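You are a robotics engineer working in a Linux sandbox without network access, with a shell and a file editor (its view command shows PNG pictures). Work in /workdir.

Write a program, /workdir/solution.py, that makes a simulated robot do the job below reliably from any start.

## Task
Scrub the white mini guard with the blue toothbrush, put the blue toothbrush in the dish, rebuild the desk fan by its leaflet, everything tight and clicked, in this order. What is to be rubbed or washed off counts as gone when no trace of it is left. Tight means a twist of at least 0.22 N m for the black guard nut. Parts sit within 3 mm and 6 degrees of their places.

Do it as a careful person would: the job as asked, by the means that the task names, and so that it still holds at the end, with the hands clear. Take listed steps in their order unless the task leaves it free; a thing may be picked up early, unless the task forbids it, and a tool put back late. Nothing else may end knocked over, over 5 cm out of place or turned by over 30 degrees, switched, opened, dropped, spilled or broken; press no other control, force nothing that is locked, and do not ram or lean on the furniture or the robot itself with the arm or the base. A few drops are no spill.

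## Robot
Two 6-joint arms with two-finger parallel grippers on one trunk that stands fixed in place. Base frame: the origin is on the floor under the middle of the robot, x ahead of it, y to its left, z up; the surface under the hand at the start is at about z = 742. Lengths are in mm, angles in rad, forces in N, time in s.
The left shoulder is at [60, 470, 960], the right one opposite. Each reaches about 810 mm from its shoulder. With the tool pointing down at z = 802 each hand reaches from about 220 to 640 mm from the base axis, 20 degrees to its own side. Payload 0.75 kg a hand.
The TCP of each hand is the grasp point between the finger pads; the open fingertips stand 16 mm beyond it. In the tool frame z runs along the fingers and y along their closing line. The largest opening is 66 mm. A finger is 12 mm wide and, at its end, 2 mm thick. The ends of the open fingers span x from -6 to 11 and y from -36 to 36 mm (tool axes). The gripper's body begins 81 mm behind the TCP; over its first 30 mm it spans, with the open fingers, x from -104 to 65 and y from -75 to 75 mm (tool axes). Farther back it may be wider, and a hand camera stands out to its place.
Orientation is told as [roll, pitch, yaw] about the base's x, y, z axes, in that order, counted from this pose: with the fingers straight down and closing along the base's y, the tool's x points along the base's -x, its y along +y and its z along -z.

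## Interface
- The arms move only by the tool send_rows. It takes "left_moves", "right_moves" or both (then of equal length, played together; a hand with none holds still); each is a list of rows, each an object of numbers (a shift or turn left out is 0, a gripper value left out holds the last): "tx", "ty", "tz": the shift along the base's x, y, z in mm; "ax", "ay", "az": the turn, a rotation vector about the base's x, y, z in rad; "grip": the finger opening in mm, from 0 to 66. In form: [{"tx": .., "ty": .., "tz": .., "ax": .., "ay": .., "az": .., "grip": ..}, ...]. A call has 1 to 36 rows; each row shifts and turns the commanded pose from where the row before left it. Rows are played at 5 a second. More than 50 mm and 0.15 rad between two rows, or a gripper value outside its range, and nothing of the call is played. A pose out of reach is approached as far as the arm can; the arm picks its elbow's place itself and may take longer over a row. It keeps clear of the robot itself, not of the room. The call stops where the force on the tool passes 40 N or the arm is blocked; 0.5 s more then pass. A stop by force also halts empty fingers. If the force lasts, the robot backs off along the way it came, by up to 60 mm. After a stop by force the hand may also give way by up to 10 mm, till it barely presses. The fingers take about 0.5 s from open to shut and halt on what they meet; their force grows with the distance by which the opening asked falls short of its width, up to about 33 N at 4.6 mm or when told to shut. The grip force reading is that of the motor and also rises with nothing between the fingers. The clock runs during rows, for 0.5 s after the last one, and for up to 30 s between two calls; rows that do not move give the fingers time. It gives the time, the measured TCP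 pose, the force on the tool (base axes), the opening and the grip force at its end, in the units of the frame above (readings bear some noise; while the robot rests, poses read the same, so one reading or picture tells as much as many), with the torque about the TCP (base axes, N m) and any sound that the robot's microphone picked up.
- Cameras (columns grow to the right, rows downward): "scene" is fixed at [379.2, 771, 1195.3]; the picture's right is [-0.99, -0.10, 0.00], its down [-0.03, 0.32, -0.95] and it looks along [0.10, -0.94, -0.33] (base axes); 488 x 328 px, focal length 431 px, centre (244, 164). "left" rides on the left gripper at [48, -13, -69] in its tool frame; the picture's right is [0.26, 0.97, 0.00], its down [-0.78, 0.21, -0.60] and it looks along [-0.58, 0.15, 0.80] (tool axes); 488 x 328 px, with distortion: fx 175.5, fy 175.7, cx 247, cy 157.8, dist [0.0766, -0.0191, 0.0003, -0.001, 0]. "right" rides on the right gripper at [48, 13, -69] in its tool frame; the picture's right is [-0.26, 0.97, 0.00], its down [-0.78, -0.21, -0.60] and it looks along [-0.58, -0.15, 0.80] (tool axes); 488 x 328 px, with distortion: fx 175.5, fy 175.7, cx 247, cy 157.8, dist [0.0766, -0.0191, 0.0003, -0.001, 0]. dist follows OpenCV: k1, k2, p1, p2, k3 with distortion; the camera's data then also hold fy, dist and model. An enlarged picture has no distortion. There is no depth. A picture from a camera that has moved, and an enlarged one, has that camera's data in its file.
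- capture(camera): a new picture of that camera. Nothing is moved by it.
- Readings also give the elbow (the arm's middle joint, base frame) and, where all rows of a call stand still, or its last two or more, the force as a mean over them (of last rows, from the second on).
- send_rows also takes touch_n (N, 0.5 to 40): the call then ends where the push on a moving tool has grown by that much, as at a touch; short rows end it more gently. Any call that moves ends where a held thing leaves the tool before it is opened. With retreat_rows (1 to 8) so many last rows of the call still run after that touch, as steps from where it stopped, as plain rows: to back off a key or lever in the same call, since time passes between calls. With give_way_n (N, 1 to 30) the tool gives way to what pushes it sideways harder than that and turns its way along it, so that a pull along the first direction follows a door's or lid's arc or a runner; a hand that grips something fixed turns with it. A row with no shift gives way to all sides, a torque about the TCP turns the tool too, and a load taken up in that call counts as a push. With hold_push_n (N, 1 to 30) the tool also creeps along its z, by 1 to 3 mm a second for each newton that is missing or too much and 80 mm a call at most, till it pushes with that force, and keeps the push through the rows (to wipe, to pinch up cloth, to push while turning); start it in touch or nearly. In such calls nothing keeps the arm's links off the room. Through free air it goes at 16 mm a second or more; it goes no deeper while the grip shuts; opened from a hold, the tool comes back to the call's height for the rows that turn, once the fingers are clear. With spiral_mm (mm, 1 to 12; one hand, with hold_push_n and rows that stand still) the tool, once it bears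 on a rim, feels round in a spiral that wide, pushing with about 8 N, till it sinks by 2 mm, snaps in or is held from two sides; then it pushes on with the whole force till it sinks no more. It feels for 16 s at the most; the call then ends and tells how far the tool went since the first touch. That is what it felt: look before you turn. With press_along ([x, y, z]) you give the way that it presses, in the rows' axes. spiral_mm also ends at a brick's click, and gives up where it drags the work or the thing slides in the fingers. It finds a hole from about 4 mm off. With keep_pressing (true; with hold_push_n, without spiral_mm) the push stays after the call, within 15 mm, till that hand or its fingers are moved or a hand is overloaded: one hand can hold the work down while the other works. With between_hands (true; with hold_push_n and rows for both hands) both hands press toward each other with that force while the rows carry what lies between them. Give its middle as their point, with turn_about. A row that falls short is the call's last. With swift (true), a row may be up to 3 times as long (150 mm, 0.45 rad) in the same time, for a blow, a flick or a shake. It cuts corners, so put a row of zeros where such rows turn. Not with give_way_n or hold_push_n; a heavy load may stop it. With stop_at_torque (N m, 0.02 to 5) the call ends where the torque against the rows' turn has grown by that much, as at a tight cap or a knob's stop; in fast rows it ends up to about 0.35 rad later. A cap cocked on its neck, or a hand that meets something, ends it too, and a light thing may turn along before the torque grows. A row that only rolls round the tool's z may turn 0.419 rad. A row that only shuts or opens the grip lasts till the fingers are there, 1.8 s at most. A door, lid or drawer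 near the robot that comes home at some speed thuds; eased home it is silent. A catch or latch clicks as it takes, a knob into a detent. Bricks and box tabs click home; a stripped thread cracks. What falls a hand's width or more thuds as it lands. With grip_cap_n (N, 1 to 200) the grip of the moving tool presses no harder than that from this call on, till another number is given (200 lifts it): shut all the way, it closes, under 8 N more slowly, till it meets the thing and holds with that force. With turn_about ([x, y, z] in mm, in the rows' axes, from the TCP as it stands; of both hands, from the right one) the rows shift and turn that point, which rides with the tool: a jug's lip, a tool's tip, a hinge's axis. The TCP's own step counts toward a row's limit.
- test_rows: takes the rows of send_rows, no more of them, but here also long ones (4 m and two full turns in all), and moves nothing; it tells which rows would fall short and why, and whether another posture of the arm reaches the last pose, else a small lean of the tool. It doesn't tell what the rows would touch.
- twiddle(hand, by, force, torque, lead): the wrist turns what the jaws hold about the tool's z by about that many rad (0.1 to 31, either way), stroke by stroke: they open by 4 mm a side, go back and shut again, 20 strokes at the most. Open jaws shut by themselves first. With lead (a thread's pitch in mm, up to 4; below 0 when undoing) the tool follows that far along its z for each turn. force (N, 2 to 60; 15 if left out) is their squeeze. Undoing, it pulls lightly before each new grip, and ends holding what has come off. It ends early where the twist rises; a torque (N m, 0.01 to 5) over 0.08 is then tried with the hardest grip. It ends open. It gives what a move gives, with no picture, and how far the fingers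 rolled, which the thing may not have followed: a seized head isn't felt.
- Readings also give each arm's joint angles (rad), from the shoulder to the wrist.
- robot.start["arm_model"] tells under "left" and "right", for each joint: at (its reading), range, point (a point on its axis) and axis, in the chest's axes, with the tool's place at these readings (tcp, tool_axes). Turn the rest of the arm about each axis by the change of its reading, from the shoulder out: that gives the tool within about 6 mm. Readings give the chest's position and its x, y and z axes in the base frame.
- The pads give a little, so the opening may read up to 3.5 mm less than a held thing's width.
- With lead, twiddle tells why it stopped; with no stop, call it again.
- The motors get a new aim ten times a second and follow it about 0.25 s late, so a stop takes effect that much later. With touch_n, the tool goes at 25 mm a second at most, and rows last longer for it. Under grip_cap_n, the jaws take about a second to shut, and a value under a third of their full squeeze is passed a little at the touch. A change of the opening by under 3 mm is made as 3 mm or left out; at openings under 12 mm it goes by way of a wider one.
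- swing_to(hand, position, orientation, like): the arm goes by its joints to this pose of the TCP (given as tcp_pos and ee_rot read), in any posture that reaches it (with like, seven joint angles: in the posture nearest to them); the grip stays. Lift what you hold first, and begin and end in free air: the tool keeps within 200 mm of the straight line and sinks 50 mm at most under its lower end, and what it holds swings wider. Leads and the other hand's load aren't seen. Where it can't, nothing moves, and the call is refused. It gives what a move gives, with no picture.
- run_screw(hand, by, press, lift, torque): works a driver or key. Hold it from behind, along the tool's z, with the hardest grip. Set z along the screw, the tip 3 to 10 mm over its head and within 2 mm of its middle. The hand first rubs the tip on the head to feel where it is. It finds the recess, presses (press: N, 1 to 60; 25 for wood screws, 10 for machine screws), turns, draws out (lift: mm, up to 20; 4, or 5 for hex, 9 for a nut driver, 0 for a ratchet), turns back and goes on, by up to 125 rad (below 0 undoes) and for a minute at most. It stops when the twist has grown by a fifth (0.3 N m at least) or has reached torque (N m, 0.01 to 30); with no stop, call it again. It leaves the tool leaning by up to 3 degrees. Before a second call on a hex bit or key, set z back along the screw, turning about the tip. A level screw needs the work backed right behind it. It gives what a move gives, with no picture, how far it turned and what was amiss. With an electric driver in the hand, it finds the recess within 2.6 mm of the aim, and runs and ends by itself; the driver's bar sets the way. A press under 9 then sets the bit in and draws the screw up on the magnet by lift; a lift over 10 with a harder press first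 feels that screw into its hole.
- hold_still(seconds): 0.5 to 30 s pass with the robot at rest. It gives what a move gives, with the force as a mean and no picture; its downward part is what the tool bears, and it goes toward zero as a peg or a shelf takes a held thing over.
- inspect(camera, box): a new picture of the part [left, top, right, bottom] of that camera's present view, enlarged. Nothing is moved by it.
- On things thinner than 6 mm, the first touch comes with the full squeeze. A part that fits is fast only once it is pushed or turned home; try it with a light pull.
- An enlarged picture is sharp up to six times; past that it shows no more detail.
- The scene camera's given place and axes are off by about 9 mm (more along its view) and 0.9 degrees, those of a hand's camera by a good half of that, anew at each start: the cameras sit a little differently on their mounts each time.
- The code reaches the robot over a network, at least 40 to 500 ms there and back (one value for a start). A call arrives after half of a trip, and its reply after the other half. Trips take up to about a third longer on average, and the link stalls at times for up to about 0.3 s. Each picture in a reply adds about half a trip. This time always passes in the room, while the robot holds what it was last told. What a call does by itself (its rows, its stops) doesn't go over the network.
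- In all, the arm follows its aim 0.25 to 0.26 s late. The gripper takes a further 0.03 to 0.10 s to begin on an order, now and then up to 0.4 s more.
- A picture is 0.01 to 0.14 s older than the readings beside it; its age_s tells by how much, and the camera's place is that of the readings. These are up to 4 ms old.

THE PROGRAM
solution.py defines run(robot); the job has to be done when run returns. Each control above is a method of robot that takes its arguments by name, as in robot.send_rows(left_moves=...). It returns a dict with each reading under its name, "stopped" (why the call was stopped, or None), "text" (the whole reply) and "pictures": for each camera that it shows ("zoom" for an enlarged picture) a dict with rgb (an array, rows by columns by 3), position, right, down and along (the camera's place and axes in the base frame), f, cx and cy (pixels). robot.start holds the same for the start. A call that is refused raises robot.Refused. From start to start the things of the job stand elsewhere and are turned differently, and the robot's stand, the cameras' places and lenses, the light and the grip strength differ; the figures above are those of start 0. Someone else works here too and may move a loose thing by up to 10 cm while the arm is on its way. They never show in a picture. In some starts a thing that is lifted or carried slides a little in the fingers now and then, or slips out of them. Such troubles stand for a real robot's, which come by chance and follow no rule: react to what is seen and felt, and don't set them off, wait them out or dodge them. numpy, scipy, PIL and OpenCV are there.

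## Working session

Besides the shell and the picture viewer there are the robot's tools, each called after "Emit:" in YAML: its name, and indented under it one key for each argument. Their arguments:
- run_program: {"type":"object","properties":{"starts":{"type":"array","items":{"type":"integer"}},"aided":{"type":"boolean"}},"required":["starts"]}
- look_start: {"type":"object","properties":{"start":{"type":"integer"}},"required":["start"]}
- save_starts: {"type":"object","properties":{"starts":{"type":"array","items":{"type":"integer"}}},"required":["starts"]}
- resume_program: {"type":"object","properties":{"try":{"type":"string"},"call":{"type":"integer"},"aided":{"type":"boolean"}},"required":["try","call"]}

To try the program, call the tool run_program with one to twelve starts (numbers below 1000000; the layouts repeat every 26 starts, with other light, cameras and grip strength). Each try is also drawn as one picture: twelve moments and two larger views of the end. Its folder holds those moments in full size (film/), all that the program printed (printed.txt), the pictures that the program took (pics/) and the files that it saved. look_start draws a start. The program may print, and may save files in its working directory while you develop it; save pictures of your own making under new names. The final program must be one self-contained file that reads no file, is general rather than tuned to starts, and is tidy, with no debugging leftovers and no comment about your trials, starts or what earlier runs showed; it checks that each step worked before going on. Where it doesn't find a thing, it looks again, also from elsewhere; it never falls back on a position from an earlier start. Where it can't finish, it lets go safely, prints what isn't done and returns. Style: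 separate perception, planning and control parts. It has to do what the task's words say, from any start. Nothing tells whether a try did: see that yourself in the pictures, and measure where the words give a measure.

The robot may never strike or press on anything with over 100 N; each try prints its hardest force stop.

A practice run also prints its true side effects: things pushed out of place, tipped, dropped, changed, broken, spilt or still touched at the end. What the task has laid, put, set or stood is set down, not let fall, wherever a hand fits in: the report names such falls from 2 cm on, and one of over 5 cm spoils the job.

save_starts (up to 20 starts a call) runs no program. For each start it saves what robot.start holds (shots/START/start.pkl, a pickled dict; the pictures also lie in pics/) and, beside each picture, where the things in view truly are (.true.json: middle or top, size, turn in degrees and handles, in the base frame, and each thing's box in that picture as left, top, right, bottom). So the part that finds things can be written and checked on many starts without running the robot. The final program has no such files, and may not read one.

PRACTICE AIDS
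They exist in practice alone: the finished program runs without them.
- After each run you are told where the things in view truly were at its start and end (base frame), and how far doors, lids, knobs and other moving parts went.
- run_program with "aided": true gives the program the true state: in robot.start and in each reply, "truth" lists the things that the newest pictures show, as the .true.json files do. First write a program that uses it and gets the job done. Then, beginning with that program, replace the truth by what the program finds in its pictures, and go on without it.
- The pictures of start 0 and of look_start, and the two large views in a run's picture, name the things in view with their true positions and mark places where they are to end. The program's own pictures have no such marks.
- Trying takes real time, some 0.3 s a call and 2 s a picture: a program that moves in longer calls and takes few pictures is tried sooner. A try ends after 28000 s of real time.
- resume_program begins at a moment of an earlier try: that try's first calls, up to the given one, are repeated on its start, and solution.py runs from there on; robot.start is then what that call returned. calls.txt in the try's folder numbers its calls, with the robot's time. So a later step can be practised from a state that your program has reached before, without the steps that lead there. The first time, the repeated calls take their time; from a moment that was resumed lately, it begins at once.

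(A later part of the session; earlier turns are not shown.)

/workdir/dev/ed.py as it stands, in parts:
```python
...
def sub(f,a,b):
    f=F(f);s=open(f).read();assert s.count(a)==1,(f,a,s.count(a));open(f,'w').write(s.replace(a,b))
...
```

```bash
cd /workdir && cat src/80_job.py src/38_bench.py
```

```text
# ======================================================================
# Control: the job
# ======================================================================

SHAFT_TIP, BOSS_TOP, STUD_TOP = 49.0, 19.5, 9.0
NUT_LOOSE, NUT_TIGHT, IMPELLER_LOOSE, CAP_LOOSE = 10.0, 2.7, 21.0, 42.5
FINAL_TWIST = 0.37
IN_DISH = raised(BRUSH.lying, 3)


class Job:
    """The steps of the task. Each one starts from how things stand, so that it can be tried again."""

    TRIES = 8

    def __init__(self, robot):
        self.hands = Hands(robot)
        self.bench, self.planner, self.link = self.hands.bench, self.hands.planner, self.hands.link
        self.left, self.right = self.hands.arms.values()
        self.gauged = {}
        self.dusty_level = None

    def steps(self):
        return [("find the things", self.hands.get_bearings),
                ("scrub the white guard", self.scrub),
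                ("put the toothbrush in the dish", self.stow_brush),
                ("clear the small parts from round the motor", self.clear_motor),
                ("mount the white guard", self.mount_white_guard),
                ("tighten the guard nut", self.mount_nut),
                ("click the impeller on", self.mount_impeller),
                ("mount the teal guard", self.mount_teal_guard),
                ("click the far rim cap on", functools.partial(self.mount_cap, 1)),
                ("click the near rim cap on", functools.partial(self.mount_cap, -1))]

    def run(self):
        to_do = self.steps()
        while to_do and self.persist(*to_do[0]):
            to_do.pop(0)
        self.persist("clear the hands", self.clear_hands)
        print("Not done: " + "; ".join(name for name, _ in to_do) if to_do else "The job is done.")

    def persist(self, name, step):
        for attempt in range(self.TRIES):
            try:
                if attempt:
                    self.hands.recover()
                step()
                return True
            except Trouble as trouble:
                print(f"Trying to {name}: {trouble}.")
        return False

    def clear_hands(self):
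        for arm in (self.left, self.right):
            if arm.load is self.bench.brush:
                self.stow_brush()
            elif arm.load is not None:
                self.hands.put_back(arm.load)
        for arm in (self.left, self.right):
            self.hands.park(arm)

    def locate(self, thing):
        if thing.lost:
            self.hands.search(thing)

    def fetch(self, thing, seat, sides=SIDES):
        """Gets a thing into a hand that can bring it to its seat; returns that hand and the pose to leave it in."""
        self.hands.put_back(thing)
        self.locate(thing)
        for _ in range(4):
            leg, final = self.planner.next_leg(thing, seat, sides)
            arm = self.hands.pick(thing, leg)
            if final:
                return arm, leg.end
            self.hands.set_down(arm, leg.end)
        raise Trouble(f"the {thing.part.name} gets no nearer to its place")

    # ---- the brush

    @property
    def brush_bed(self):
        return self.bench.dish.pose @ IN_DISH

    def scrub(self):
        """The left hand holds the guard and turns it, since the brush would drag it along."""
        guard = self.bench.white
        self.hands.put_back(guard)
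        self.locate(guard)
        if leg := self.planner.scrubbing_leg():
            self.hands.set_down(self.hands.pick(guard, leg), leg.end)
        for _ in range(10):
            if not (dusty := self.dusty_sectors()):
                return
            self.grip_brush()
            leg, strokes = self.planner.scrubbing_hold(self.right.grasp, dusty)
            self.hands.turn_in_place(self.hands.pick(guard, leg), inverse(leg.start) @ leg.end)
            for stroke in strokes:
                self.rub([guard.pose @ inverse(leg.end) @ T for T in stroke.ends])
            self.hands.release(self.hands.use("left"), guard.pose)
        raise Trouble("the dust does not come off")

    def dusty_sectors(self):
        guard, arm = self.bench.white, self.hands.use("left")
        levels = np.full(SECTORS, math.nan)
        for turn in (0.0, 0.9, -0.9):
            self.hands.face(arm, guard.pose[:3, 3], 250, turn, 0.0, 0.17)
            self.hands.match(guard, [self.hands.glance(arm, guard)], leeway(5, 0.5, 0.02, 0.08), 16)
            levels = np.where(np.isnan(levels), dustiness(arm.close_up(guard.pose[:3, 3], 76), guard.pose), levels)
            if np.isfinite(levels).all():
                self.dusty_level = self.dusty_level or np.median(levels)
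                return np.flatnonzero(levels > 0.55 * self.dusty_level).tolist()
        raise Trouble("part of the white guard can't be seen")

    def grip_brush(self):
        """Sees to it that the right hand holds the brush firmly by its head, the bristles standing out."""
        brush, arm = self.bench.brush, self.right
        if arm.load is not brush:
            self.fetch(brush, self.brush_bed, [arm.side])
        self.hands.park(arm)
        arm.pause()
        brush.pose = arm.pose @ inverse(arm.grasp)
        self.hands.face(self.left, brush.middle, 380, 0.0, 0.9)
        self.hands.match_held(arm, [self.hands.glance(self.left, brush), arm.close_up(apply(brush.pose, BRUSH_HEAD), 30)])
        slid = apply(arm.grasp, [2.5, 0, 16]) - BRUSH_HEAD
        say('   grasp',slid,'%.2f'%math.asin(-arm.grasp[0,2])) #DEV
        if abs(slid[0]) > 7 or abs(slid[2]) > 3.5 or abs(arm.grasp[0, 2] - 0.05) > 0.33:
            self.hands.put_back(brush)
            raise Trouble("the toothbrush has slid in the fingers")

    def rub(self, ends, force=4.5, count=14):
        """Brushes to and fro between two poses of the brush."""
        arm = self.right
        near, far = (T @ arm.grasp for T in ends)
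        self.hands.travel(arm, raised(near, 25))
        arm.reach(raised(near, 8), 8, 2)
        arm.line(near, 4)
        joints = [arm.kin.joints(T) for T in between(near, far, 9, 1) + between(far, near, 9, 1)]
        arm.send(arm.aims(np.tile(joints, (count, 1)) + force * arm.yielding()))
        say('   rub',difference(arm.pose,near)[:3],arm.reading('ft_force'),'tilt %.2f'%tilt_of(ends[0]),difference(self.left.pose,self.bench.white.pose@self.left.grasp)[:3]) #DEV
        arm.line(raised(near, 25), 8)

    def stow_brush(self):
        brush, dish, arm = self.bench.brush, self.bench.dish, self.hands.use("right")
        if arm.load is not brush:
            self.locate(brush)
            if self.brush_in_dish():
                return
            self.fetch(brush, self.brush_bed, [arm.side])
        self.locate(dish)
        self.hands.face(arm, dish.middle, 260)
        self.hands.match(dish, [self.hands.glance(arm, dish)], leeway(4, 0.5, 0.003, 0.03))
        self.hands.set_down(arm, min(alike(DISH, dish.pose, 2), key=lambda T: strain(arm.kin, T @ IN_DISH @ arm.grasp)) @ IN_DISH)
        self.hands.measure(arm, brush, leeway(4, 3, 0.05, 0.04))
        if not self.brush_in_dish():
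            raise Trouble("the toothbrush does not lie in the dish")

    def brush_in_dish(self):
        ends = apply(inverse(self.bench.dish.pose) @ self.bench.brush.pose, [(-93, 0, 23), (93, 0, 14)])
        return (np.abs(ends) < [110, 24, 22]).all()

    # ---- the fan

    def gauge(self, base):
        """Has each hand measure a part that others are to be mounted on."""
        for side in SIDES:
            self.hands.measure(self.hands.use(side), base, leeway(3, 2, 0.005, 0.03))
            self.gauged[side, base] = base.pose

    def seat(self, base, height, along=0.0):
        """The pose on the motor's top, or on the white guard, that is so high and so far toward the motor's neck."""
        way = math.copysign(1, base.pose[:3, 0] @ self.bench.motor.pose[:3, 0])
        return base.pose @ pose(p=[way * along, 0, height + (MOTOR_TOP if base.part is MOTOR else 0)])

    def mount(self, thing, base, seat, gates):
        """Fetches a part and lowers it onto its seat; returns the arm, which still holds it."""
        arm, end = self.fetch(thing, seat)
        self.hands.fit_on(arm, self.gauged[arm.side, base] @ inverse(base.pose) @ end, gates)
        thing.mounted = True
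        return arm

    def confirm(self, arm, thing, seat, height=2.5):
        """Checks that a part sits on its seat, as an arm sees them."""
        thing.mounted = False
        self.hands.measure(arm, thing, leeway(3, 3, 0.03, 0.03))
        off = inverse(seat) @ thing.pose
        turn = abs(wrap(yaw_of(off), thing.part.period)) if thing.part.period else 0
        if norm(off[:2, 3]) > 3 or abs(off[2, 3]) > height or max(tilt_of(off), turn) > 0.09:
            raise Trouble(f"the {thing.part.name} does not sit in its place")
        thing.mounted = True

    def clear_motor(self):
        bench = self.bench
        cover = np.vstack([placed(WHITE_GUARD.solids, self.seat(bench.motor, 0)),
                           placed(TEAL_GUARD.solids, self.seat(bench.motor, TAB_TOP))])
        seats = [self.seat(bench.motor, NUT_LOOSE)] + [self.seat(bench.motor, CAP_LOOSE, s * PIN_REACH) for s in BOTH]
        for thing, seat in zip([bench.nut, *bench.caps], seats):
            self.hands.put_back(thing)
            self.locate(thing)
            if leg := self.planner.clearing_leg(thing, seat, cover):
                self.hands.set_down(self.hands.pick(thing, leg), leg.end)
        self.gauge(bench.motor)

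    def mount_white_guard(self):
        guard, motor = self.bench.white, self.bench.motor
        seat = self.seat(motor, 0)
        if not guard.mounted:
            self.hands.release(self.mount(guard, motor, seat, [BOSS_TOP, STUD_TOP]))
        self.confirm(self.hands.use("right"), guard, seat)

    def mount_nut(self):
        nut, motor = self.bench.nut, self.bench.motor
        if not nut.mounted:
            self.hands.release(self.mount(nut, motor, self.seat(motor, NUT_LOOSE), [BOSS_TOP - NUT_LOOSE]))
        arm = self.hands.use("right")
        self.run_nut_down(arm)
        self.tighten_nut(arm)
        nut.pose = self.seat(motor, NUT_TIGHT)
        self.confirm(arm, nut, nut.pose)
        self.gauge(self.bench.white)

    def over_nut(self, arm, roll):
        """The upright tool pose that grips the nut's top, clear of the studs, at this roll of the wrist."""
        axis = self.seat(self.bench.motor, STUD_TOP + 2.5 + 16)[:3, 3]
        return pose(tool_rotation(bearing(axis - arm.kin.shoulder) - roll), axis)

    def regrip_nut(self, arm, roll, force):
        arm.set_fingers(52)
        arm.roll(roll - arm.kin.sign * arm.joints[5], 0.41, -1.3)
        arm.settle(self.over_nut(arm, roll), 0.9)
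        arm.set_fingers(0, force)
        if abs(arm.opening - NUT.width) > 3:
            arm.set_fingers(52)
            self.bench.nut.mounted = False
            raise Lost(self.bench.nut)

    def run_nut_down(self, arm):
        arm.set_fingers(54)
        self.hands.travel(arm, raised(self.over_nut(arm, -2.8), 45))
        arm.reach(raised(self.over_nut(arm, -2.8), 16), 10, 1.5)
        arm.line(self.over_nut(arm, -2.8), 6)
        for _ in range(12):
            self.regrip_nut(arm, -2.8, 12)
            if arm.roll(5.6, 0.41, 1.3, stop_at_torque=0.15):
                arm.relax()
                return
        arm.set_fingers(52)
        raise Trouble("the nut turns without getting tight")

    def tighten_nut(self, arm):
        self.regrip_nut(arm, -1.5, 200)
        twist = 0.0
        for _ in range(45):
            arm.roll(0.04 if twist > 0.12 else 0.08, 0.04)
            twist = arm.reading("moment")[2]
            if twist > FINAL_TWIST:
                break
        arm.relax()
        arm.set_fingers(52)
        arm.line(raised(arm.pose, 45))
        if twist < 0.8 * FINAL_TWIST:
            raise Trouble("the nut is not tight yet")

    def click_home(self, thing):
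        """Presses a mounted part down until it snaps: in the grip first, then with the fingertips."""
        def snapped():
            return "snap" in "".join(self.link.sounds).rpartition("pop")[2]

        if arm := self.hands.holder(thing):
            arm.press(19, snapped)
            self.hands.release(arm)
        if snapped():
            return
        side, touch = self.planner.fingertip_press(thing)
        arm = self.hands.use(side)
        arm.set_fingers(0)
        self.hands.travel(arm, raised(touch, 15))
        arm.reach(raised(touch, 4), 6)
        arm.line(raised(touch, -2), 3)
        arm.press(34, snapped)
        arm.line(raised(arm.pose, 25))
        if not snapped():
            raise Trouble(f"the {thing.part.name} has not clicked")

    def mount_impeller(self):
        impeller, motor = self.bench.impeller, self.bench.motor
        if not impeller.mounted:
            self.link.sounds.clear()
            self.mount(impeller, motor, self.seat(motor, IMPELLER_LOOSE), [SHAFT_TIP - IMPELLER_LOOSE])
        self.click_home(impeller)

    def mount_teal_guard(self):
        guard, white = self.bench.teal, self.bench.white
        seat = self.seat(white, TAB_TOP)
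        if not guard.mounted:
            self.hands.release(self.mount(guard, white, seat, [16]))
        self.confirm(self.hands.use("right"), guard, seat)

    def mount_cap(self, end):
        cap, white = self.bench.caps[end < 0], self.bench.white
        if not cap.mounted:
            self.link.sounds.clear()
            self.mount(cap, white, self.seat(white, CAP_LOOSE, end * PIN_REACH), [11.5])
        self.click_home(cap)


def run(robot):
    Job(robot).run()
# ======================================================================
# Perception: what lies where
# ======================================================================

@dataclasses.dataclass(eq=False)
class Thing:
    part: Part
    pose: np.ndarray = None
    came_from: np.ndarray = None
    lost: bool = False
    mounted: bool = False

    @property
    def middle(self):
        return apply(self.pose, 0.6 * self.part.height * UP)


class Bench:
    """The things of the job, as they were last seen."""

    AREA = np.array([[200.0, -500.0], [870.0, 480.0]])

    def __init__(self):
        self.things = [Thing(part) for part in (MOTOR, WHITE_GUARD, TEAL_GUARD, IMPELLER, BRUSH, DISH, NUT, CAP, CAP)]
        self.motor, self.white, self.teal, self.impeller, self.brush, self.dish, self.nut, *self.caps = self.things
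        self.plane = np.array([0.0, 0.0, TABLE_Z])
        self.fixtures = np.array([ROBOT_STAND])

    def floor(self, p):
        return self.plane @ [p[0] - 500, p[1], 1]

    def standing(self, p, yaw=0.0):
        return upright([p[0], p[1], self.floor(p)], yaw)

    def solids(self, *without):
        return np.vstack([self.fixtures] + [placed(t.part.solids, t.pose) for t in self.things
                                            if t.pose is not None and t not in without])

    def on_mat(self, points):
        if self.motor.pose is None:
            return True
        offset = points[..., :2] - self.motor.pose[:2, 3]
        return ((offset > MAT[0]) & (offset < MAT[1])).all(-1)

    def find(self, thing, mosaic, views, allowed):
        """Looks for a thing in a mosaic and measures it in the views; tells whether it was there."""
        part = thing.part
        twins = [t.middle for t in self.things if t.part is part and t is not thing and t.pose is not None]
        yaws = np.arange(0, part.period, 6 / part.radius) if part.period else [0.0]
        best, found = 0.25, None
        for score, guess in mosaic.matches(part.pattern, yaws, 4, allowed):
            if score > max(0.52, best) and all(norm(guess[:3, 3] - twin) > 17 for twin in twins):
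                fit = fit_edges(part.edges, guess, views, leeway(4, 2, 0.005, 0.04 if part.period else 0.001), 10)
                if (worth := score ** 2 * min(fit.share, fit.turn_share + 0.1)) > best:
                    best, found = worth, fit.pose
        if found is not None:
            thing.pose = found
        return found is not None

    def take_stock(self, wide, narrow):
        """Finds the things that are still missing in the views of a survey."""
        mosaic = Mosaic(wide, *self.AREA, self.plane[2])
        for thing in self.things:
            if thing.pose is None:
                self.find(thing, mosaic, narrow, self.on_mat)
        return [t for t in self.things if t.pose is None]

    def furnish(self):
        """Sets the table's plane and the fixed obstacles, once every thing has been found."""
        feet = np.array([t.pose[:3, 3] for t in (self.motor, self.white, self.teal, self.impeller, self.nut)])
        rows = np.vstack([np.column_stack([feet[:, :2] - [500, 0], np.ones(len(feet))]), 120 * np.eye(3)[:2]])
        self.plane = np.linalg.lstsq(rows, np.r_[feet[:, 2], 0, 0], rcond=None)[0]
        self.fixtures = np.vstack([ROBOT_STAND, placed(SURROUNDINGS, upright(self.motor.pose[:3, 3])),
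                                   placed(BRUSH_REST, self.brush.pose)])


SECTORS = 8


def dustiness(view, guard):
    """For each sector of the white guard's floor, how much its picture varies along the spokes."""
    levels = []
    for k in range(SECTORS):
        angles = (k + np.linspace(0.14, 0.86, 70)) * 2 * math.pi / SECTORS
        points = apply(guard, np.arange(45, 68, 0.5)[:, None, None] * np.array([heading(a) for a in angles]) + 4 * UP)
        grey, seen = view.sample(view.log_colour, points).mean(-1), view.shows(points)
        grey = ndimage.uniform_filter(grey, 2)
        levels.append(np.abs(grey[4:] - grey[:-4])[seen[4:]].mean() if seen.mean() > 0.4 else math.nan)
    return np.array(levels)
```

```bash
cd /workdir && cat dev/an29.py dev/spy.py dev/scr.py build.sh dev/ed.py; cat dev/dryall.sh
```

```text
from plantest import *
K={h:Kinematics(h) for h in SIDES}
for s in map(int,sys.argv[1:]):
    b=layout(s);P=Planner(b,K);t0=time.time();out=[]
    leg=P.scrubbing_leg()
    if leg: out.append('mv%s %.0f %s'%(leg.side[0],leg.cost,leg.end[:2,3].round()));b.white.pose=leg.end
    try: leg,fin=P.next_leg(b.brush,b.dish.pose@IN_DISH,['right'])
    except Trouble as e: print(s,e);continue
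    held=leg.grasp.tool;out.append('lam %.2f c%.0f %s'%(math.asin(-held[0,2]),leg.cost,fin));out.append(np.round([strain(K['right'],T@IN_DISH@held) for T in alike(DISH,b.dish.pose,2)],1))
    dusty=list(range(8))
    for i in range(8):
        if not dusty: break
        leg,st=P.scrubbing_hold(held,dusty);b.white.pose=leg.end
        for w in st: dusty.remove(int(bearing(apply(inverse(leg.end)@w.ends[0],BRISTLE_TIP))%(2*math.pi)/(math.pi/4)))
        out.append('|%d:'%round(yaw_of(inverse(leg.start)@leg.end)/math.pi*8)+''.join(str(int(tilt_of(w.ends[0])*10)) for w in st))
    print(s,*out,dusty,'%.0fs'%(time.time()-t0),flush=True)
"""dev-only tracing: trace.txt, fit overlays (fits/), views.pkl (jpeg), checkpoints (ck.pkl)"""
import pickle,time,os,sys,glob,json,numpy as np,cv2,math,traceback
np.set_printoptions(precision=1,suppress=True,linewidth=200)
def install(G,resume=None,stop=None,exp=None,troubles=4):
    cv2.setNumThreads(1)
    S=dict(n=0,t=0,job=None,fit=0,depth=0);f=open('trace.txt','w',buffering=1);os.makedirs('fits',exist_ok=True);data=open('data.pkl','wb')
    def say(*a): print('%d %.0f'%(S['n'],S['t']),*a,file=f)
    def dump(*a): pickle.dump(a,data);data.flush()
    def pr(*a):
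        say('!!',*a);S['tr']=S.get('tr',0)+1
        if S['tr']>=troubles and not exp: raise SystemExit
    G['print']=pr;G['say']=say
    six=lambda d:' '.join('%.1f'%x for x in d[:3])+' /'+' '.join('%.0f'%(x*1e3) for x in d[3:])
    call0=G['Link'].call
    def call(self,name,**k):
        r=call0(self,name,**k);S['n']+=1;S['t']=r.get('time',S['t'])
        if r.get('stopped') or r.get('heard'): say('**',name,r.get('stopped'),r.get('heard'))
        if name=='send_rows' and S['job']: dump('rows',S['n'],k,{x:y for x,y in r.items() if x not in('text','pictures','truth')},{h:a.command for h,a in S['job'].hands.arms.items()})
        return r
    def state(job):
        b=job.bench;ix=lambda t:None if t is None else b.things.index(t)
        return dict(things=[{k:v for k,v in t.__dict__.items() if k!='part'} for t in b.things],plane=b.plane,fixtures=b.fixtures,dusty=job.dusty_level,
             gauged={(s,ix(t)):v for (s,t),v in job.gauged.items()},arms={h:(a.kin.joint_error,a.kin.mount_error,a.command,a.lead,ix(a.load),a.grasp) for h,a in job.hands.arms.items()})
    G['Link'].call=call
    v0=G['View'].__init__
    def vinit(self,p,kin,op):
        v0(self,p,kin,op);self.n=S['n'];dump('view',S['n'],dict(p,rgb=cv2.imencode('.png',self.rgb)[1]),kin.sign,op)
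    G['View'].__init__=vinit
    fit0=G['fit_edges'];parts=[p for p in G.values() if isinstance(p,G['Part'])]
    def fit(E,T,V,fr,reach=8.):
        r=fit0(E,T,V,fr,reach);nm=next((p.name for p in parts if p.edges is E),'?');who=sys._getframe(2).f_code.co_name
        dump('fit',S['n'],nm,T,[v.n for v in V],fr,reach,r.pose,r.share,who)
        say('  fit',nm.split()[0],who,'%.2f/%.1f'%r[1:],'at',r.pose[:3,3],'d',six(G['difference'](r.pose,T)));return r
    G['fit_edges']=fit
    def wrap(owner,name,before=None,after=None):
        g=G[name] if owner is None else getattr(G[owner],name);static=owner and isinstance(G[owner].__dict__[name],staticmethod)
        def w(*a,**k):
            if before: before(*a,**k)
            n=S['n'];r=g(*a,**k);S['used']=S['n']-n
            if after: after(r,*a,**k)
            return r
        if owner is None: G[name]=w
        else: setattr(G[owner],name,staticmethod(w) if static else w)
    def cal(r,V,K): say('cal %.2f'%r,*[np.r_[k.joint_error*1e3,k.mount_error[:3]] for k in K]);dump('cal',[(k.sign,k.joint_error,k.mount_error) for k in K])
    wrap(None,'calibrate',after=cal)
    wrap(None,'dustiness',after=lambda r,*a:say('  dust',(r*100).round()))
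    wrap('Hands','pick',lambda s,t,l:say('pick',t.part.name,l.side,'cost %.0f lean %.2f'%(l.cost,math.acos(-(l.start@l.grasp.tool)[2,2])),l.start[:3,3],'->',l.end[:3,3]))
    wrap('Hands','take',after=lambda r,s,a,*x:say('  took',a.opening))
    for n in('set_down','turn_in_place','search','recover','fit_on'): wrap('Hands',n,lambda *a,n=n,**k:say(n))
    wrap('Hands','descend',after=lambda r,a,g,*x:say('  descend',r,six(G['difference'](a.pose,g)),a.reading('ft_force')))
    wrap('Arm','settle',after=lambda r,a,T,tol=.6,tries=8:tol<1 and say('  settle',S['used'],six(G['difference'](a.pose,T))))
    wrap('Arm','relax',lambda a:say('  relax',sys._getframe(2).f_code.co_name,a.pose[:3,3],a.reading('ft_force'),a.reading('moment')[2]))
    def ck(job,name,step):
        say('=====',name,'cpu %.0f'%time.process_time());dump('ck',S['n'],S['t'],name,state(job))
        if stop and stop in name: raise SystemExit
    wrap('Job','persist',ck)
    def run(robot):
        if resume:
            D=records(resume[0]);c=[d for d in D if d[0]=='ck' and resume[1] in d[3]][0];st=c[4];S['n']=c[1]
            robot.start['pictures']=[d for d in D if d[0]=='start'][0][1]
        dump('start',robot.start['pictures'])
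        job=S['job']=G['Job'](robot)
        if resume:
            b=job.bench;b.plane,b.fixtures,job.dusty_level=st['plane'],st['fixtures'],st['dusty']
            for t,d in zip(b.things,st['things']): t.__dict__.update(d)
            job.gauged={(s,b.things[i]):v for (s,i),v in st['gauged'].items()}
            for h,a in job.hands.arms.items():
                a.kin.joint_error,a.kin.mount_error,a.command,a.lead,i,a.grasp=st['arms'][h];a.load=None if i is None else b.things[i]
            cal(0,0,[a.kin for a in job.hands.arms.values()]);steps=job.steps();i=[n for n,_ in steps].index(c[3]);job.steps=lambda:steps[i:];job.left.pause()
        try:
            if exp: exec(compile(open('/workdir/dev/'+exp).read(),exp,'exec'),dict(G,job=job,S=S,D=D if resume else None,six=six))
            else: job.run()
        except SystemExit: pass
        except Exception: say('CRASH',traceback.format_exc(-3));print('CRASH')
    G['run']=run
def records(run):
    f=open(glob.glob(f'/workdir/runs/{run}*/data.pkl')[0] if not os.path.exists(f'/workdir/runs/{run}') else f'/workdir/runs/{run}/data.pkl','rb');D=[]
    while True:
        try: D.append(pickle.load(f))
        except Exception: return D
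import sys,re,glob
for f in sorted(glob.glob(f'/workdir/runs/{sys.argv[1]}*/trace.txt')):
  print(f.split('/')[-2]);o=[]
  for l in open(f):
    w=l.split();B=[x.replace(',',' ').split() for x in re.findall(r'\[(.*?)\]',l)]
    if '   grasp' in l: o.append('g %s,%s,%s'%(B[0][0],B[0][2],w[-1]))
    elif '   rub' in l: o.append('| %.0f,%.0f,%s F%.0f t%s'%(float(B[0][0]),float(B[0][1]),B[0][2],float(B[1][2]),l.split('tilt ')[1][1:4]))
    elif ' dust [' in l or '!!' in l or '**' in l or 'CRASH' in l or '===== put' in l:
        print(*o,'=>',' '.join(l.replace('.','').replace('Trying to scrub the white guard','').split())[:110]);o=[]
        if '===== put' in l: break
#!/bin/bash
# ./build.sh final | ./build.sh [install args, e.g. "resume=('027_start14','impeller'),stop='teal'"]
cd /workdir
if [ "$1" = final ]; then cat src/*.py | grep -v '#DEV$' > solution.py; else
(echo "import os;os.environ['OMP_NUM_THREADS']=os.environ['OPENBLAS_NUM_THREADS']='1'"; cat src/*.py; echo "import sys;sys.path.insert(0,'/workdir/dev');import spy;spy.install(globals(),$1)") > solution.py; fi
mkdir -p /tmp/chk && cd /tmp/chk && python3 /workdir/solution.py
import glob
def F(k): return glob.glob(f'/workdir/src/{k}*.py')[0] if str(k).isdigit() else '/workdir/'+k
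def sub(f,a,b):
    f=F(f);s=open(f).read();assert s.count(a)==1,(f,a,s.count(a));open(f,'w').write(s.replace(a,b))
def span(f,a,b,new):
    f=F(f);s=open(f).read();i=s.index(a);j=s.index(b,i) if b else len(s);open(f,'w').write(s[:i]+new+s[j:])
cd /workdir/dev; python3 dry.py $1 $(seq 0 12) > /tmp/a 2>&1 & python3 dry.py $1 $(seq 13 25) >/tmp/b 2>&1; wait; cat /tmp/a /tmp/b
```

View /workdir/start0/pics/000_scene.png

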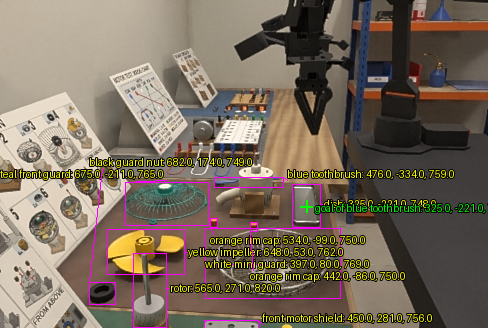

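```bash
cd /workdir/dev && (python3 an29.py 2 3 4 & python3 an29.py 5 17 14; wait)
```

```text
5 lam 0.03 c3 True [0.8 0.1] |0:633 |-2:63 |-3:4 |-3:3 |-3: |-3:6 [] 2s
2 mvl 0 [360. 140.] lam 0.03 c3 True [1.  0.1] |-3:733 |0:53 |-4: |0:35 |-4: |-4:3 [] 2s
3 mvl 0 [360. 160.] lam -0.04 c7 True [1.  0.1] |-4:47 |-4:74 |-4:74 |-4:74 [] 2s
17 mvl 0 [340. 180.] lam -0.18 c12 True [0.9 0. ] |-3:7 |-4:7 |-4:7 |-4:7 |-2:7 |-4:7 |-4:7 |-4:7 [] 3s
4 mvl 0 [340. 180.] lam -0.11 c9 True [0.9 0. ] |-1:77 |-4:7 |-4:7 |-4:7 |-2:7 |-4:7 |-6: |-2:7 [] 2s
14 mvr 0 [400.  80.] lam 0.03 c3 True [0.8 0.1] |-2:3363 |-2:35 |-3:36 [] 2s
```

```bash
cd /workdir/dev && python3 -c "
from ed import *
sub(80,'        for _ in range(10):\n            if not (dusty','        for _ in range(14):\n            if not (dusty')
" && cd .. && ./build.sh
```

```text
(no output)
```

Emit:
run_program:
  starts: [41,42,44]

```text
start 41: the program ran to its end; ended at 822 s after 480 calls; force stops 0; side effects: sf brush is still touched; picture: runs/041_start41/film.png
truly, at the start (base frame, mm): blue toothbrush middle [419.0, -282.0, 759.0], turned -177.0 degrees; white mini guard middle [383.0, 91.0, 769.0], turned -93.0 degrees; dish top [275.0, -171.0, 746.0], turned -90.0 degrees; teal front guard middle [625.0, -161.0, 765.0], turned -180.0 degrees; black guard nut middle [578.0, 242.0, 749.0], turned 134.0 degrees; yellow impeller middle [637.0, 85.0, 762.0], turned 111.0 degrees; orange rim cap middle [343.0, -69.0, 750.0], turned 154.0 degrees; orange rim cap middle [399.0, 267.0, 750.0], turned 2.0 degrees; yellow shaft cap middle [318.0, 301.0, 753.0], turned 90.0 degrees; brass thumb nut middle [265.0, 300.0, 749.0], turned 90.0 degrees; front motor shield middle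 [400.0, 331.0, 756.0], turned -90.0 degrees; white thermal fuse middle [318.0, 356.0, 754.0], turned -90.0 degrees; brass thumb nut middle [265.0, 352.0, 749.0], turned 90.0 degrees; rotor middle [515.0, 321.0, 820.0], turned 90.0 degrees; dish middle [275.0, -171.0, 748.0], turned -90.0 degrees; drilled block middle [515.0, 321.0, 764.0], turned 90.0 degrees
truly, at the end (base frame, mm): blue toothbrush middle [268.0, -164.0, 772.0], turned 89.0 degrees; white mini guard middle [396.0, 95.0, 769.0], turned 43.0 degrees; dish top [275.0, -171.0, 746.0], turned -90.0 degrees; teal front guard middle [625.0, -161.0, 765.0], turned -180.0 degrees; black guard nut middle [578.0, 242.0, 749.0], turned 134.0 degrees; yellow impeller middle [637.0, 85.0, 762.0], turned 111.0 degrees; orange rim cap middle [343.0, -69.0, 750.0], turned 154.0 degrees; orange rim cap middle [399.0, 267.0, 750.0], turned 2.0 degrees; dish middle [275.0, -171.0, 748.0], turned -90.0 degrees; brush rest middle [390.0, -284.0, 752.0], turned -87.0 degrees; white thermal fuse middle [318.0, 356.0, 754.0], turned -90.0 degrees; yellow shaft cap middle [318.0, 301.0, 753.0], turned 90.0 degrees; front motor shield middle [400.0, 331.0, 756.0], turned -90.0 degrees; brass thumb nut middle [265.0, 300.0, 749.0], turned 90.0 degrees; blue lead middle [515.0, -436.0, 751.0]; brown plug middle [425.0, -529.0, 770.0], turned 90.0 degrees

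start 42: the program ran to its end; ended at 849 s after 542 calls; force stops 0; side effects: sf brush is still touched; picture: runs/041_start42/film.png
truly, at the start (base frame, mm): blue toothbrush middle [425.0, -289.0, 759.0], turned -176.0 degrees; white mini guard middle [392.0, 104.0, 769.0], turned -92.0 degrees; dish top [275.0, -171.0, 746.0], turned -90.0 degrees; teal front guard middle [625.0, -161.0, 765.0], turned -180.0 degrees; black guard nut middle [391.0, -51.0, 749.0], turned 108.0 degrees; yellow impeller middle [622.0, 117.0, 762.0], turned 95.0 degrees; orange rim cap middle [294.0, -32.0, 750.0], turned 84.0 degrees; brush rest middle [396.0, -291.0, 752.0], turned -86.0 degrees; dish middle [275.0, -171.0, 748.0], turned -90.0 degrees; yellow shaft cap middle [318.0, 301.0, 753.0], turned 90.0 degrees; brass thumb nut middle [265.0, 300.0, 749.0], turned 90.0 degrees; front motor shield middle [400.0, 331.0, 756.0], turned -90.0 degrees; rotor middle [515.0, 321.0, 820.0], turned 90.0 degrees; white thermal fuse middle [318.0, 356.0, 754.0], turned -90.0 degrees; brass thumb nut middle [265.0, 352.0, 749.0], turned 90.0 degrees; drilled block middle [515.0, 321.0, 764.0], turned 90.0 degrees
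truly, at the end (base frame, mm): blue toothbrush middle [628.0, -323.0, 765.0], turned -5.0 degrees; white mini guard middle [398.0, 107.0, 769.0], turned 131.0 degrees; dish top [275.0, -171.0, 746.0], turned -90.0 degrees; teal front guard middle [625.0, -161.0, 765.0], turned -180.0 degrees; black guard nut middle [391.0, -51.0, 749.0], turned 108.0 degrees; yellow impeller middle [622.0, 117.0, 762.0], turned 95.0 degrees; orange rim cap middle [487.0, -97.0, 750.0], turned -170.0 degrees; orange rim cap middle [294.0, -32.0, 750.0], turned 84.0 degrees; blue lead middle [515.0, -436.0, 751.0]; white lead middle [587.0, -436.0, 751.0]; brush rest middle [396.0, -291.0, 752.0], turned -86.0 degrees; brown lead middle [443.0, -436.0, 751.0]; red lead middle [659.0, -436.0, 751.0]; white plug middle [569.0, -529.0, 770.0], turned 90.0 degrees; white plug middle [605.0, -529.0, 770.0], turned 90.0 degrees; black capacitor middle [327.0, 418.0, 757.0], turned -90.0 degrees

start 44: the program ran to its end; ended at 467 s after 284 calls; force stops 0; side effects: sf brush is still touched; picture: runs/041_start44/film.png
truly, at the start (base frame, mm): blue toothbrush middle [470.0, -290.0, 759.0], turned -172.0 degrees; white mini guard middle [405.0, 95.0, 769.0], turned 92.0 degrees; dish top [325.0, -221.0, 746.0], turned -90.0 degrees; teal front guard middle [675.0, -211.0, 765.0], turned -180.0 degrees; black guard nut middle [663.0, 191.0, 749.0], turned 43.0 degrees; yellow impeller middle [651.0, 41.0, 762.0], turned 50.0 degrees; orange rim cap middle [542.0, -95.0, 750.0], turned 40.0 degrees; orange rim cap middle [418.0, -94.0, 750.0], turned 155.0 degrees; yellow shaft cap middle [368.0, 251.0, 753.0], turned 90.0 degrees; brass thumb nut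 middle [315.0, 250.0, 749.0], turned 90.0 degrees; front motor shield middle [450.0, 281.0, 756.0], turned -90.0 degrees; white thermal fuse middle [368.0, 306.0, 754.0], turned -90.0 degrees; brass thumb nut middle [315.0, 302.0, 749.0], turned 90.0 degrees; rotor middle [565.0, 271.0, 820.0], turned 90.0 degrees; dish middle [325.0, -221.0, 748.0], turned -90.0 degrees; black capacitor middle [377.0, 368.0, 757.0], turned -90.0 degrees
truly, at the end (base frame, mm): blue toothbrush middle [535.0, -366.0, 764.0], turned -5.0 degrees; white mini guard middle [397.0, 81.0, 769.0], turned -18.0 degrees; dish top [325.0, -221.0, 746.0], turned -90.0 degrees; teal front guard middle [675.0, -211.0, 765.0], turned -180.0 degrees; black guard nut middle [663.0, 191.0, 749.0], turned 43.0 degrees; yellow impeller middle [651.0, 41.0, 762.0], turned 50.0 degrees; orange rim cap middle [542.0, -95.0, 750.0], turned 40.0 degrees; orange rim cap middle [418.0, -94.0, 750.0], turned 155.0 degrees; brush rest middle [441.0, -294.0, 752.0], turned -82.0 degrees; brown lead middle [493.0, -486.0, 751.0]; blue lead middle [565.0, -485.0, 751.0]; dish middle [325.0, -221.0, 748.0], turned -90.0 degrees; brown plug middle [475.0, -579.0, 770.0], turned 90.0 degrees; white lead middle [637.0, -486.0, 751.0]; blue plug middle [547.0, -579.0, 770.0], turned 90.0 degrees; blue plug middle [583.0, -579.0, 770.0], turned 90.0 degrees
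```

```bash
cd /workdir && python3 dev/scr.py 041; tail -25 runs/041_start41/trace.txt | cut -c1-170
```

```text
041_start41
=> 100 144 dust [11 12 11 13 12 12 12 12]
g 0.5,-0.1,0.01 | 0,0,1.7 F3 t.70 | -4,1,1.7 F2 t.38 | -5,1,2.2 F2 t.30 | -6,2,0. F-0 t.30 => 208 374 dust [13 12 12 12 3 3 4 10]
g 0.6,-0.7,0.08 | -6,3,1.9 F1 t.30 | -10,2,1.5 F1 t.54 => 276 502 dust [13 4 3 12 3 3 3 10]
g 0.2,-0.5,0.10 | -7,0,3.1 F-0 t.30 | -5,1,2.3 F0 t.54 => 349 635 dust [ 4 4 3 13 3 3 3 3]
g 0.1,-0.8,0.12 | -10,6,2.5 F1 t.30 => 401 725 dust [3 4 4 3 3 3 3 3]
=> 401 725 ===== put the toothbrush in the dish cpu 29
041_start42
=> 218 301 !! Trying to find the things: not found: black guard nut
=> 368 484 dust [12 13 12 13 12 12 12 13]
g -1.6,-0.6,0.09 | -1,0,0.9 F2 t.62 | -1,-3,-2.1 F2 t.38 | -1,-3,-2.5 F1 t.30 => 442 648 dust [ 2 7 9 9 13 12 12 11]
g -1.8,-2.1,0.12 | 2,-3,0.6 F2 t.54 | 0,-4,-0.4 F2 t.30 | 1,-1,-1.3 F1 t.30 => 499 776 dust [ 2 2 2 3 3 13 13 12]
g -2.6,-4.2,0.21 => 509 794 !! : the blue toothbrush does not sit in the fingers as it should
=> 516 804 dust [ 2 2 2 3 3 12 12 12]
g -2.8,-3.9,0.26 => 526 822 !! : the blue toothbrush does not sit in the fingers as it should
=> 533 833 dust [ 2 2 2 3 3 12 13 12]
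g -3.6,-3.8,0.28 => 542 849 !! : the blue toothbrush does not sit in the fingers as it should
041_start44
=> 100 117 dust [14 13 12 13 11 13 12 15]
g 0.4,-1.3,0.02 | 2,-1,-0.2 F3 t.38 | 2,-0,-0. F2 t.30 | 2,-3,-0.5 F2 t.62 => 174 276 dust [ 3 13 3 13 11 13 12 8]
g -0.6,-2.8,0.18 | -5,-1,-0.1 F0 t.30 | -5,-1,-1.2 F0 t.38 => 223 376 dust [ 3 13 3 14 4 6 13 7]
g -1.4,-5.3,0.33 => 233 391 !! : the blue toothbrush does not sit in the fingers as it should
=> 240 401 dust [ 3 13 3 14 3 7 12 8]
g -1.,-5.6,0.35 => 249 415 !! : the blue toothbrush does not sit in the fingers as it should
=> 256 425 dust [ 3 13 3 14 3 6 12 7]
g -1.4,-5.4,0.35 => 265 440 !! : the blue toothbrush does not sit in the fingers as it should
=> 272 449 dust [ 3 13 3 14 3 6 13 7]
g -1.9,-4.9,0.37 => 284 466 !! : the blue toothbrush does not sit in the fingers as it should
445 780   fit dish stow_brush 0.69/0.6 at [ 273.3 -172.8  741.7] d -0.0 -0.0 -0.1 /-0 0 -0
445 780 set_down
460 797   fit blue check_grasp 0.00/0.0 at [ 264.7 -168.2  757.9] d 0.0 0.0 0.0 /0 0 0
460 797   fit blue check_grasp 0.00/0.0 at [ 264.6 -171.7  748.1] d 0.0 0.0 0.0 /0 0 0
460 797   fit blue check_grasp 0.00/0.0 at [ 264.8 -165.9  768.1] d 0.0 0.0 0.0 /0 0 0
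460 797   fit blue check_grasp 0.00/0.0 at [ 264.4 -176.3  738.7] d 0.0 0.0 0.0 /0 0 0
460 797   fit blue check_grasp 0.00/0.0 at [ 264.9 -164.8  778.4] d 0.0 0.0 0.0 /0 0 0
460 797   fit blue check_grasp 0.00/0.0 at [ 264.2 -183.1  728.6] d 0.0 0.0 0.0 /0 0 0
460 797   fit blue check_grasp 0.00/0.0 at [ 264.9 -165.2  790.6] d 0.0 0.0 0.0 /0 0 0
460 797   fit blue check_grasp 0.00/0.0 at [ 263.8 -193.1  717.8] d 0.0 0.0 0.0 /0 0 0
460 797   fit blue check_grasp 0.00/0.0 at [ 264.8 -167.9  805.1] d 0.0 0.0 0.0 /0 0 0
460 797 !! Trying to put the toothbrush in the dish: the blue toothbrush does not sit in the fingers as it should.
460 797 recover
465 804   fit dish stow_brush 0.62/0.5 at [ 273.5 -172.6  741.6] d 0.2 0.2 -0.1 /-0 0 -0
465 804 set_down
480 821   fit blue check_grasp 0.00/0.0 at [ 265.  -167.1  757.7] d 0.0 0.0 0.0 /0 0 0
480 821   fit blue check_grasp 0.00/0.0 at [ 264.8 -170.5  747.8] d 0.0 0.0 0.0 /0 0 0
480 821   fit blue check_grasp 0.00/0.0 at [ 265.1 -164.8  767.8] d 0.0 0.0 0.0 /0 0 0
480 821   fit blue check_grasp 0.00/0.0 at [ 264.6 -175.1  738.5] d 0.0 0.0 0.0 /0 0 0
480 821   fit blue check_grasp 0.00/0.0 at [ 265.2 -163.8  778.2] d 0.0 0.0 0.0 /0 0 0
480 821   fit blue check_grasp 0.00/0.0 at [ 264.3 -181.8  728.3] d 0.0 0.0 0.0 /0 0 0
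480 821   fit blue check_grasp 0.00/0.0 at [ 265.2 -164.3  790.4] d 0.0 0.0 0.0 /0 0 0
480 821   fit blue check_grasp 0.00/0.0 at [ 263.9 -191.7  717.4] d 0.0 0.0 0.0 /0 0 0
480 821   fit blue check_grasp 0.00/0.0 at [ 265.1 -167.   804.9] d 0.0 0.0 0.0 /0 0 0
480 821 !! Trying to put the toothbrush in the dish: the blue toothbrush does not sit in the fingers as it should.
```

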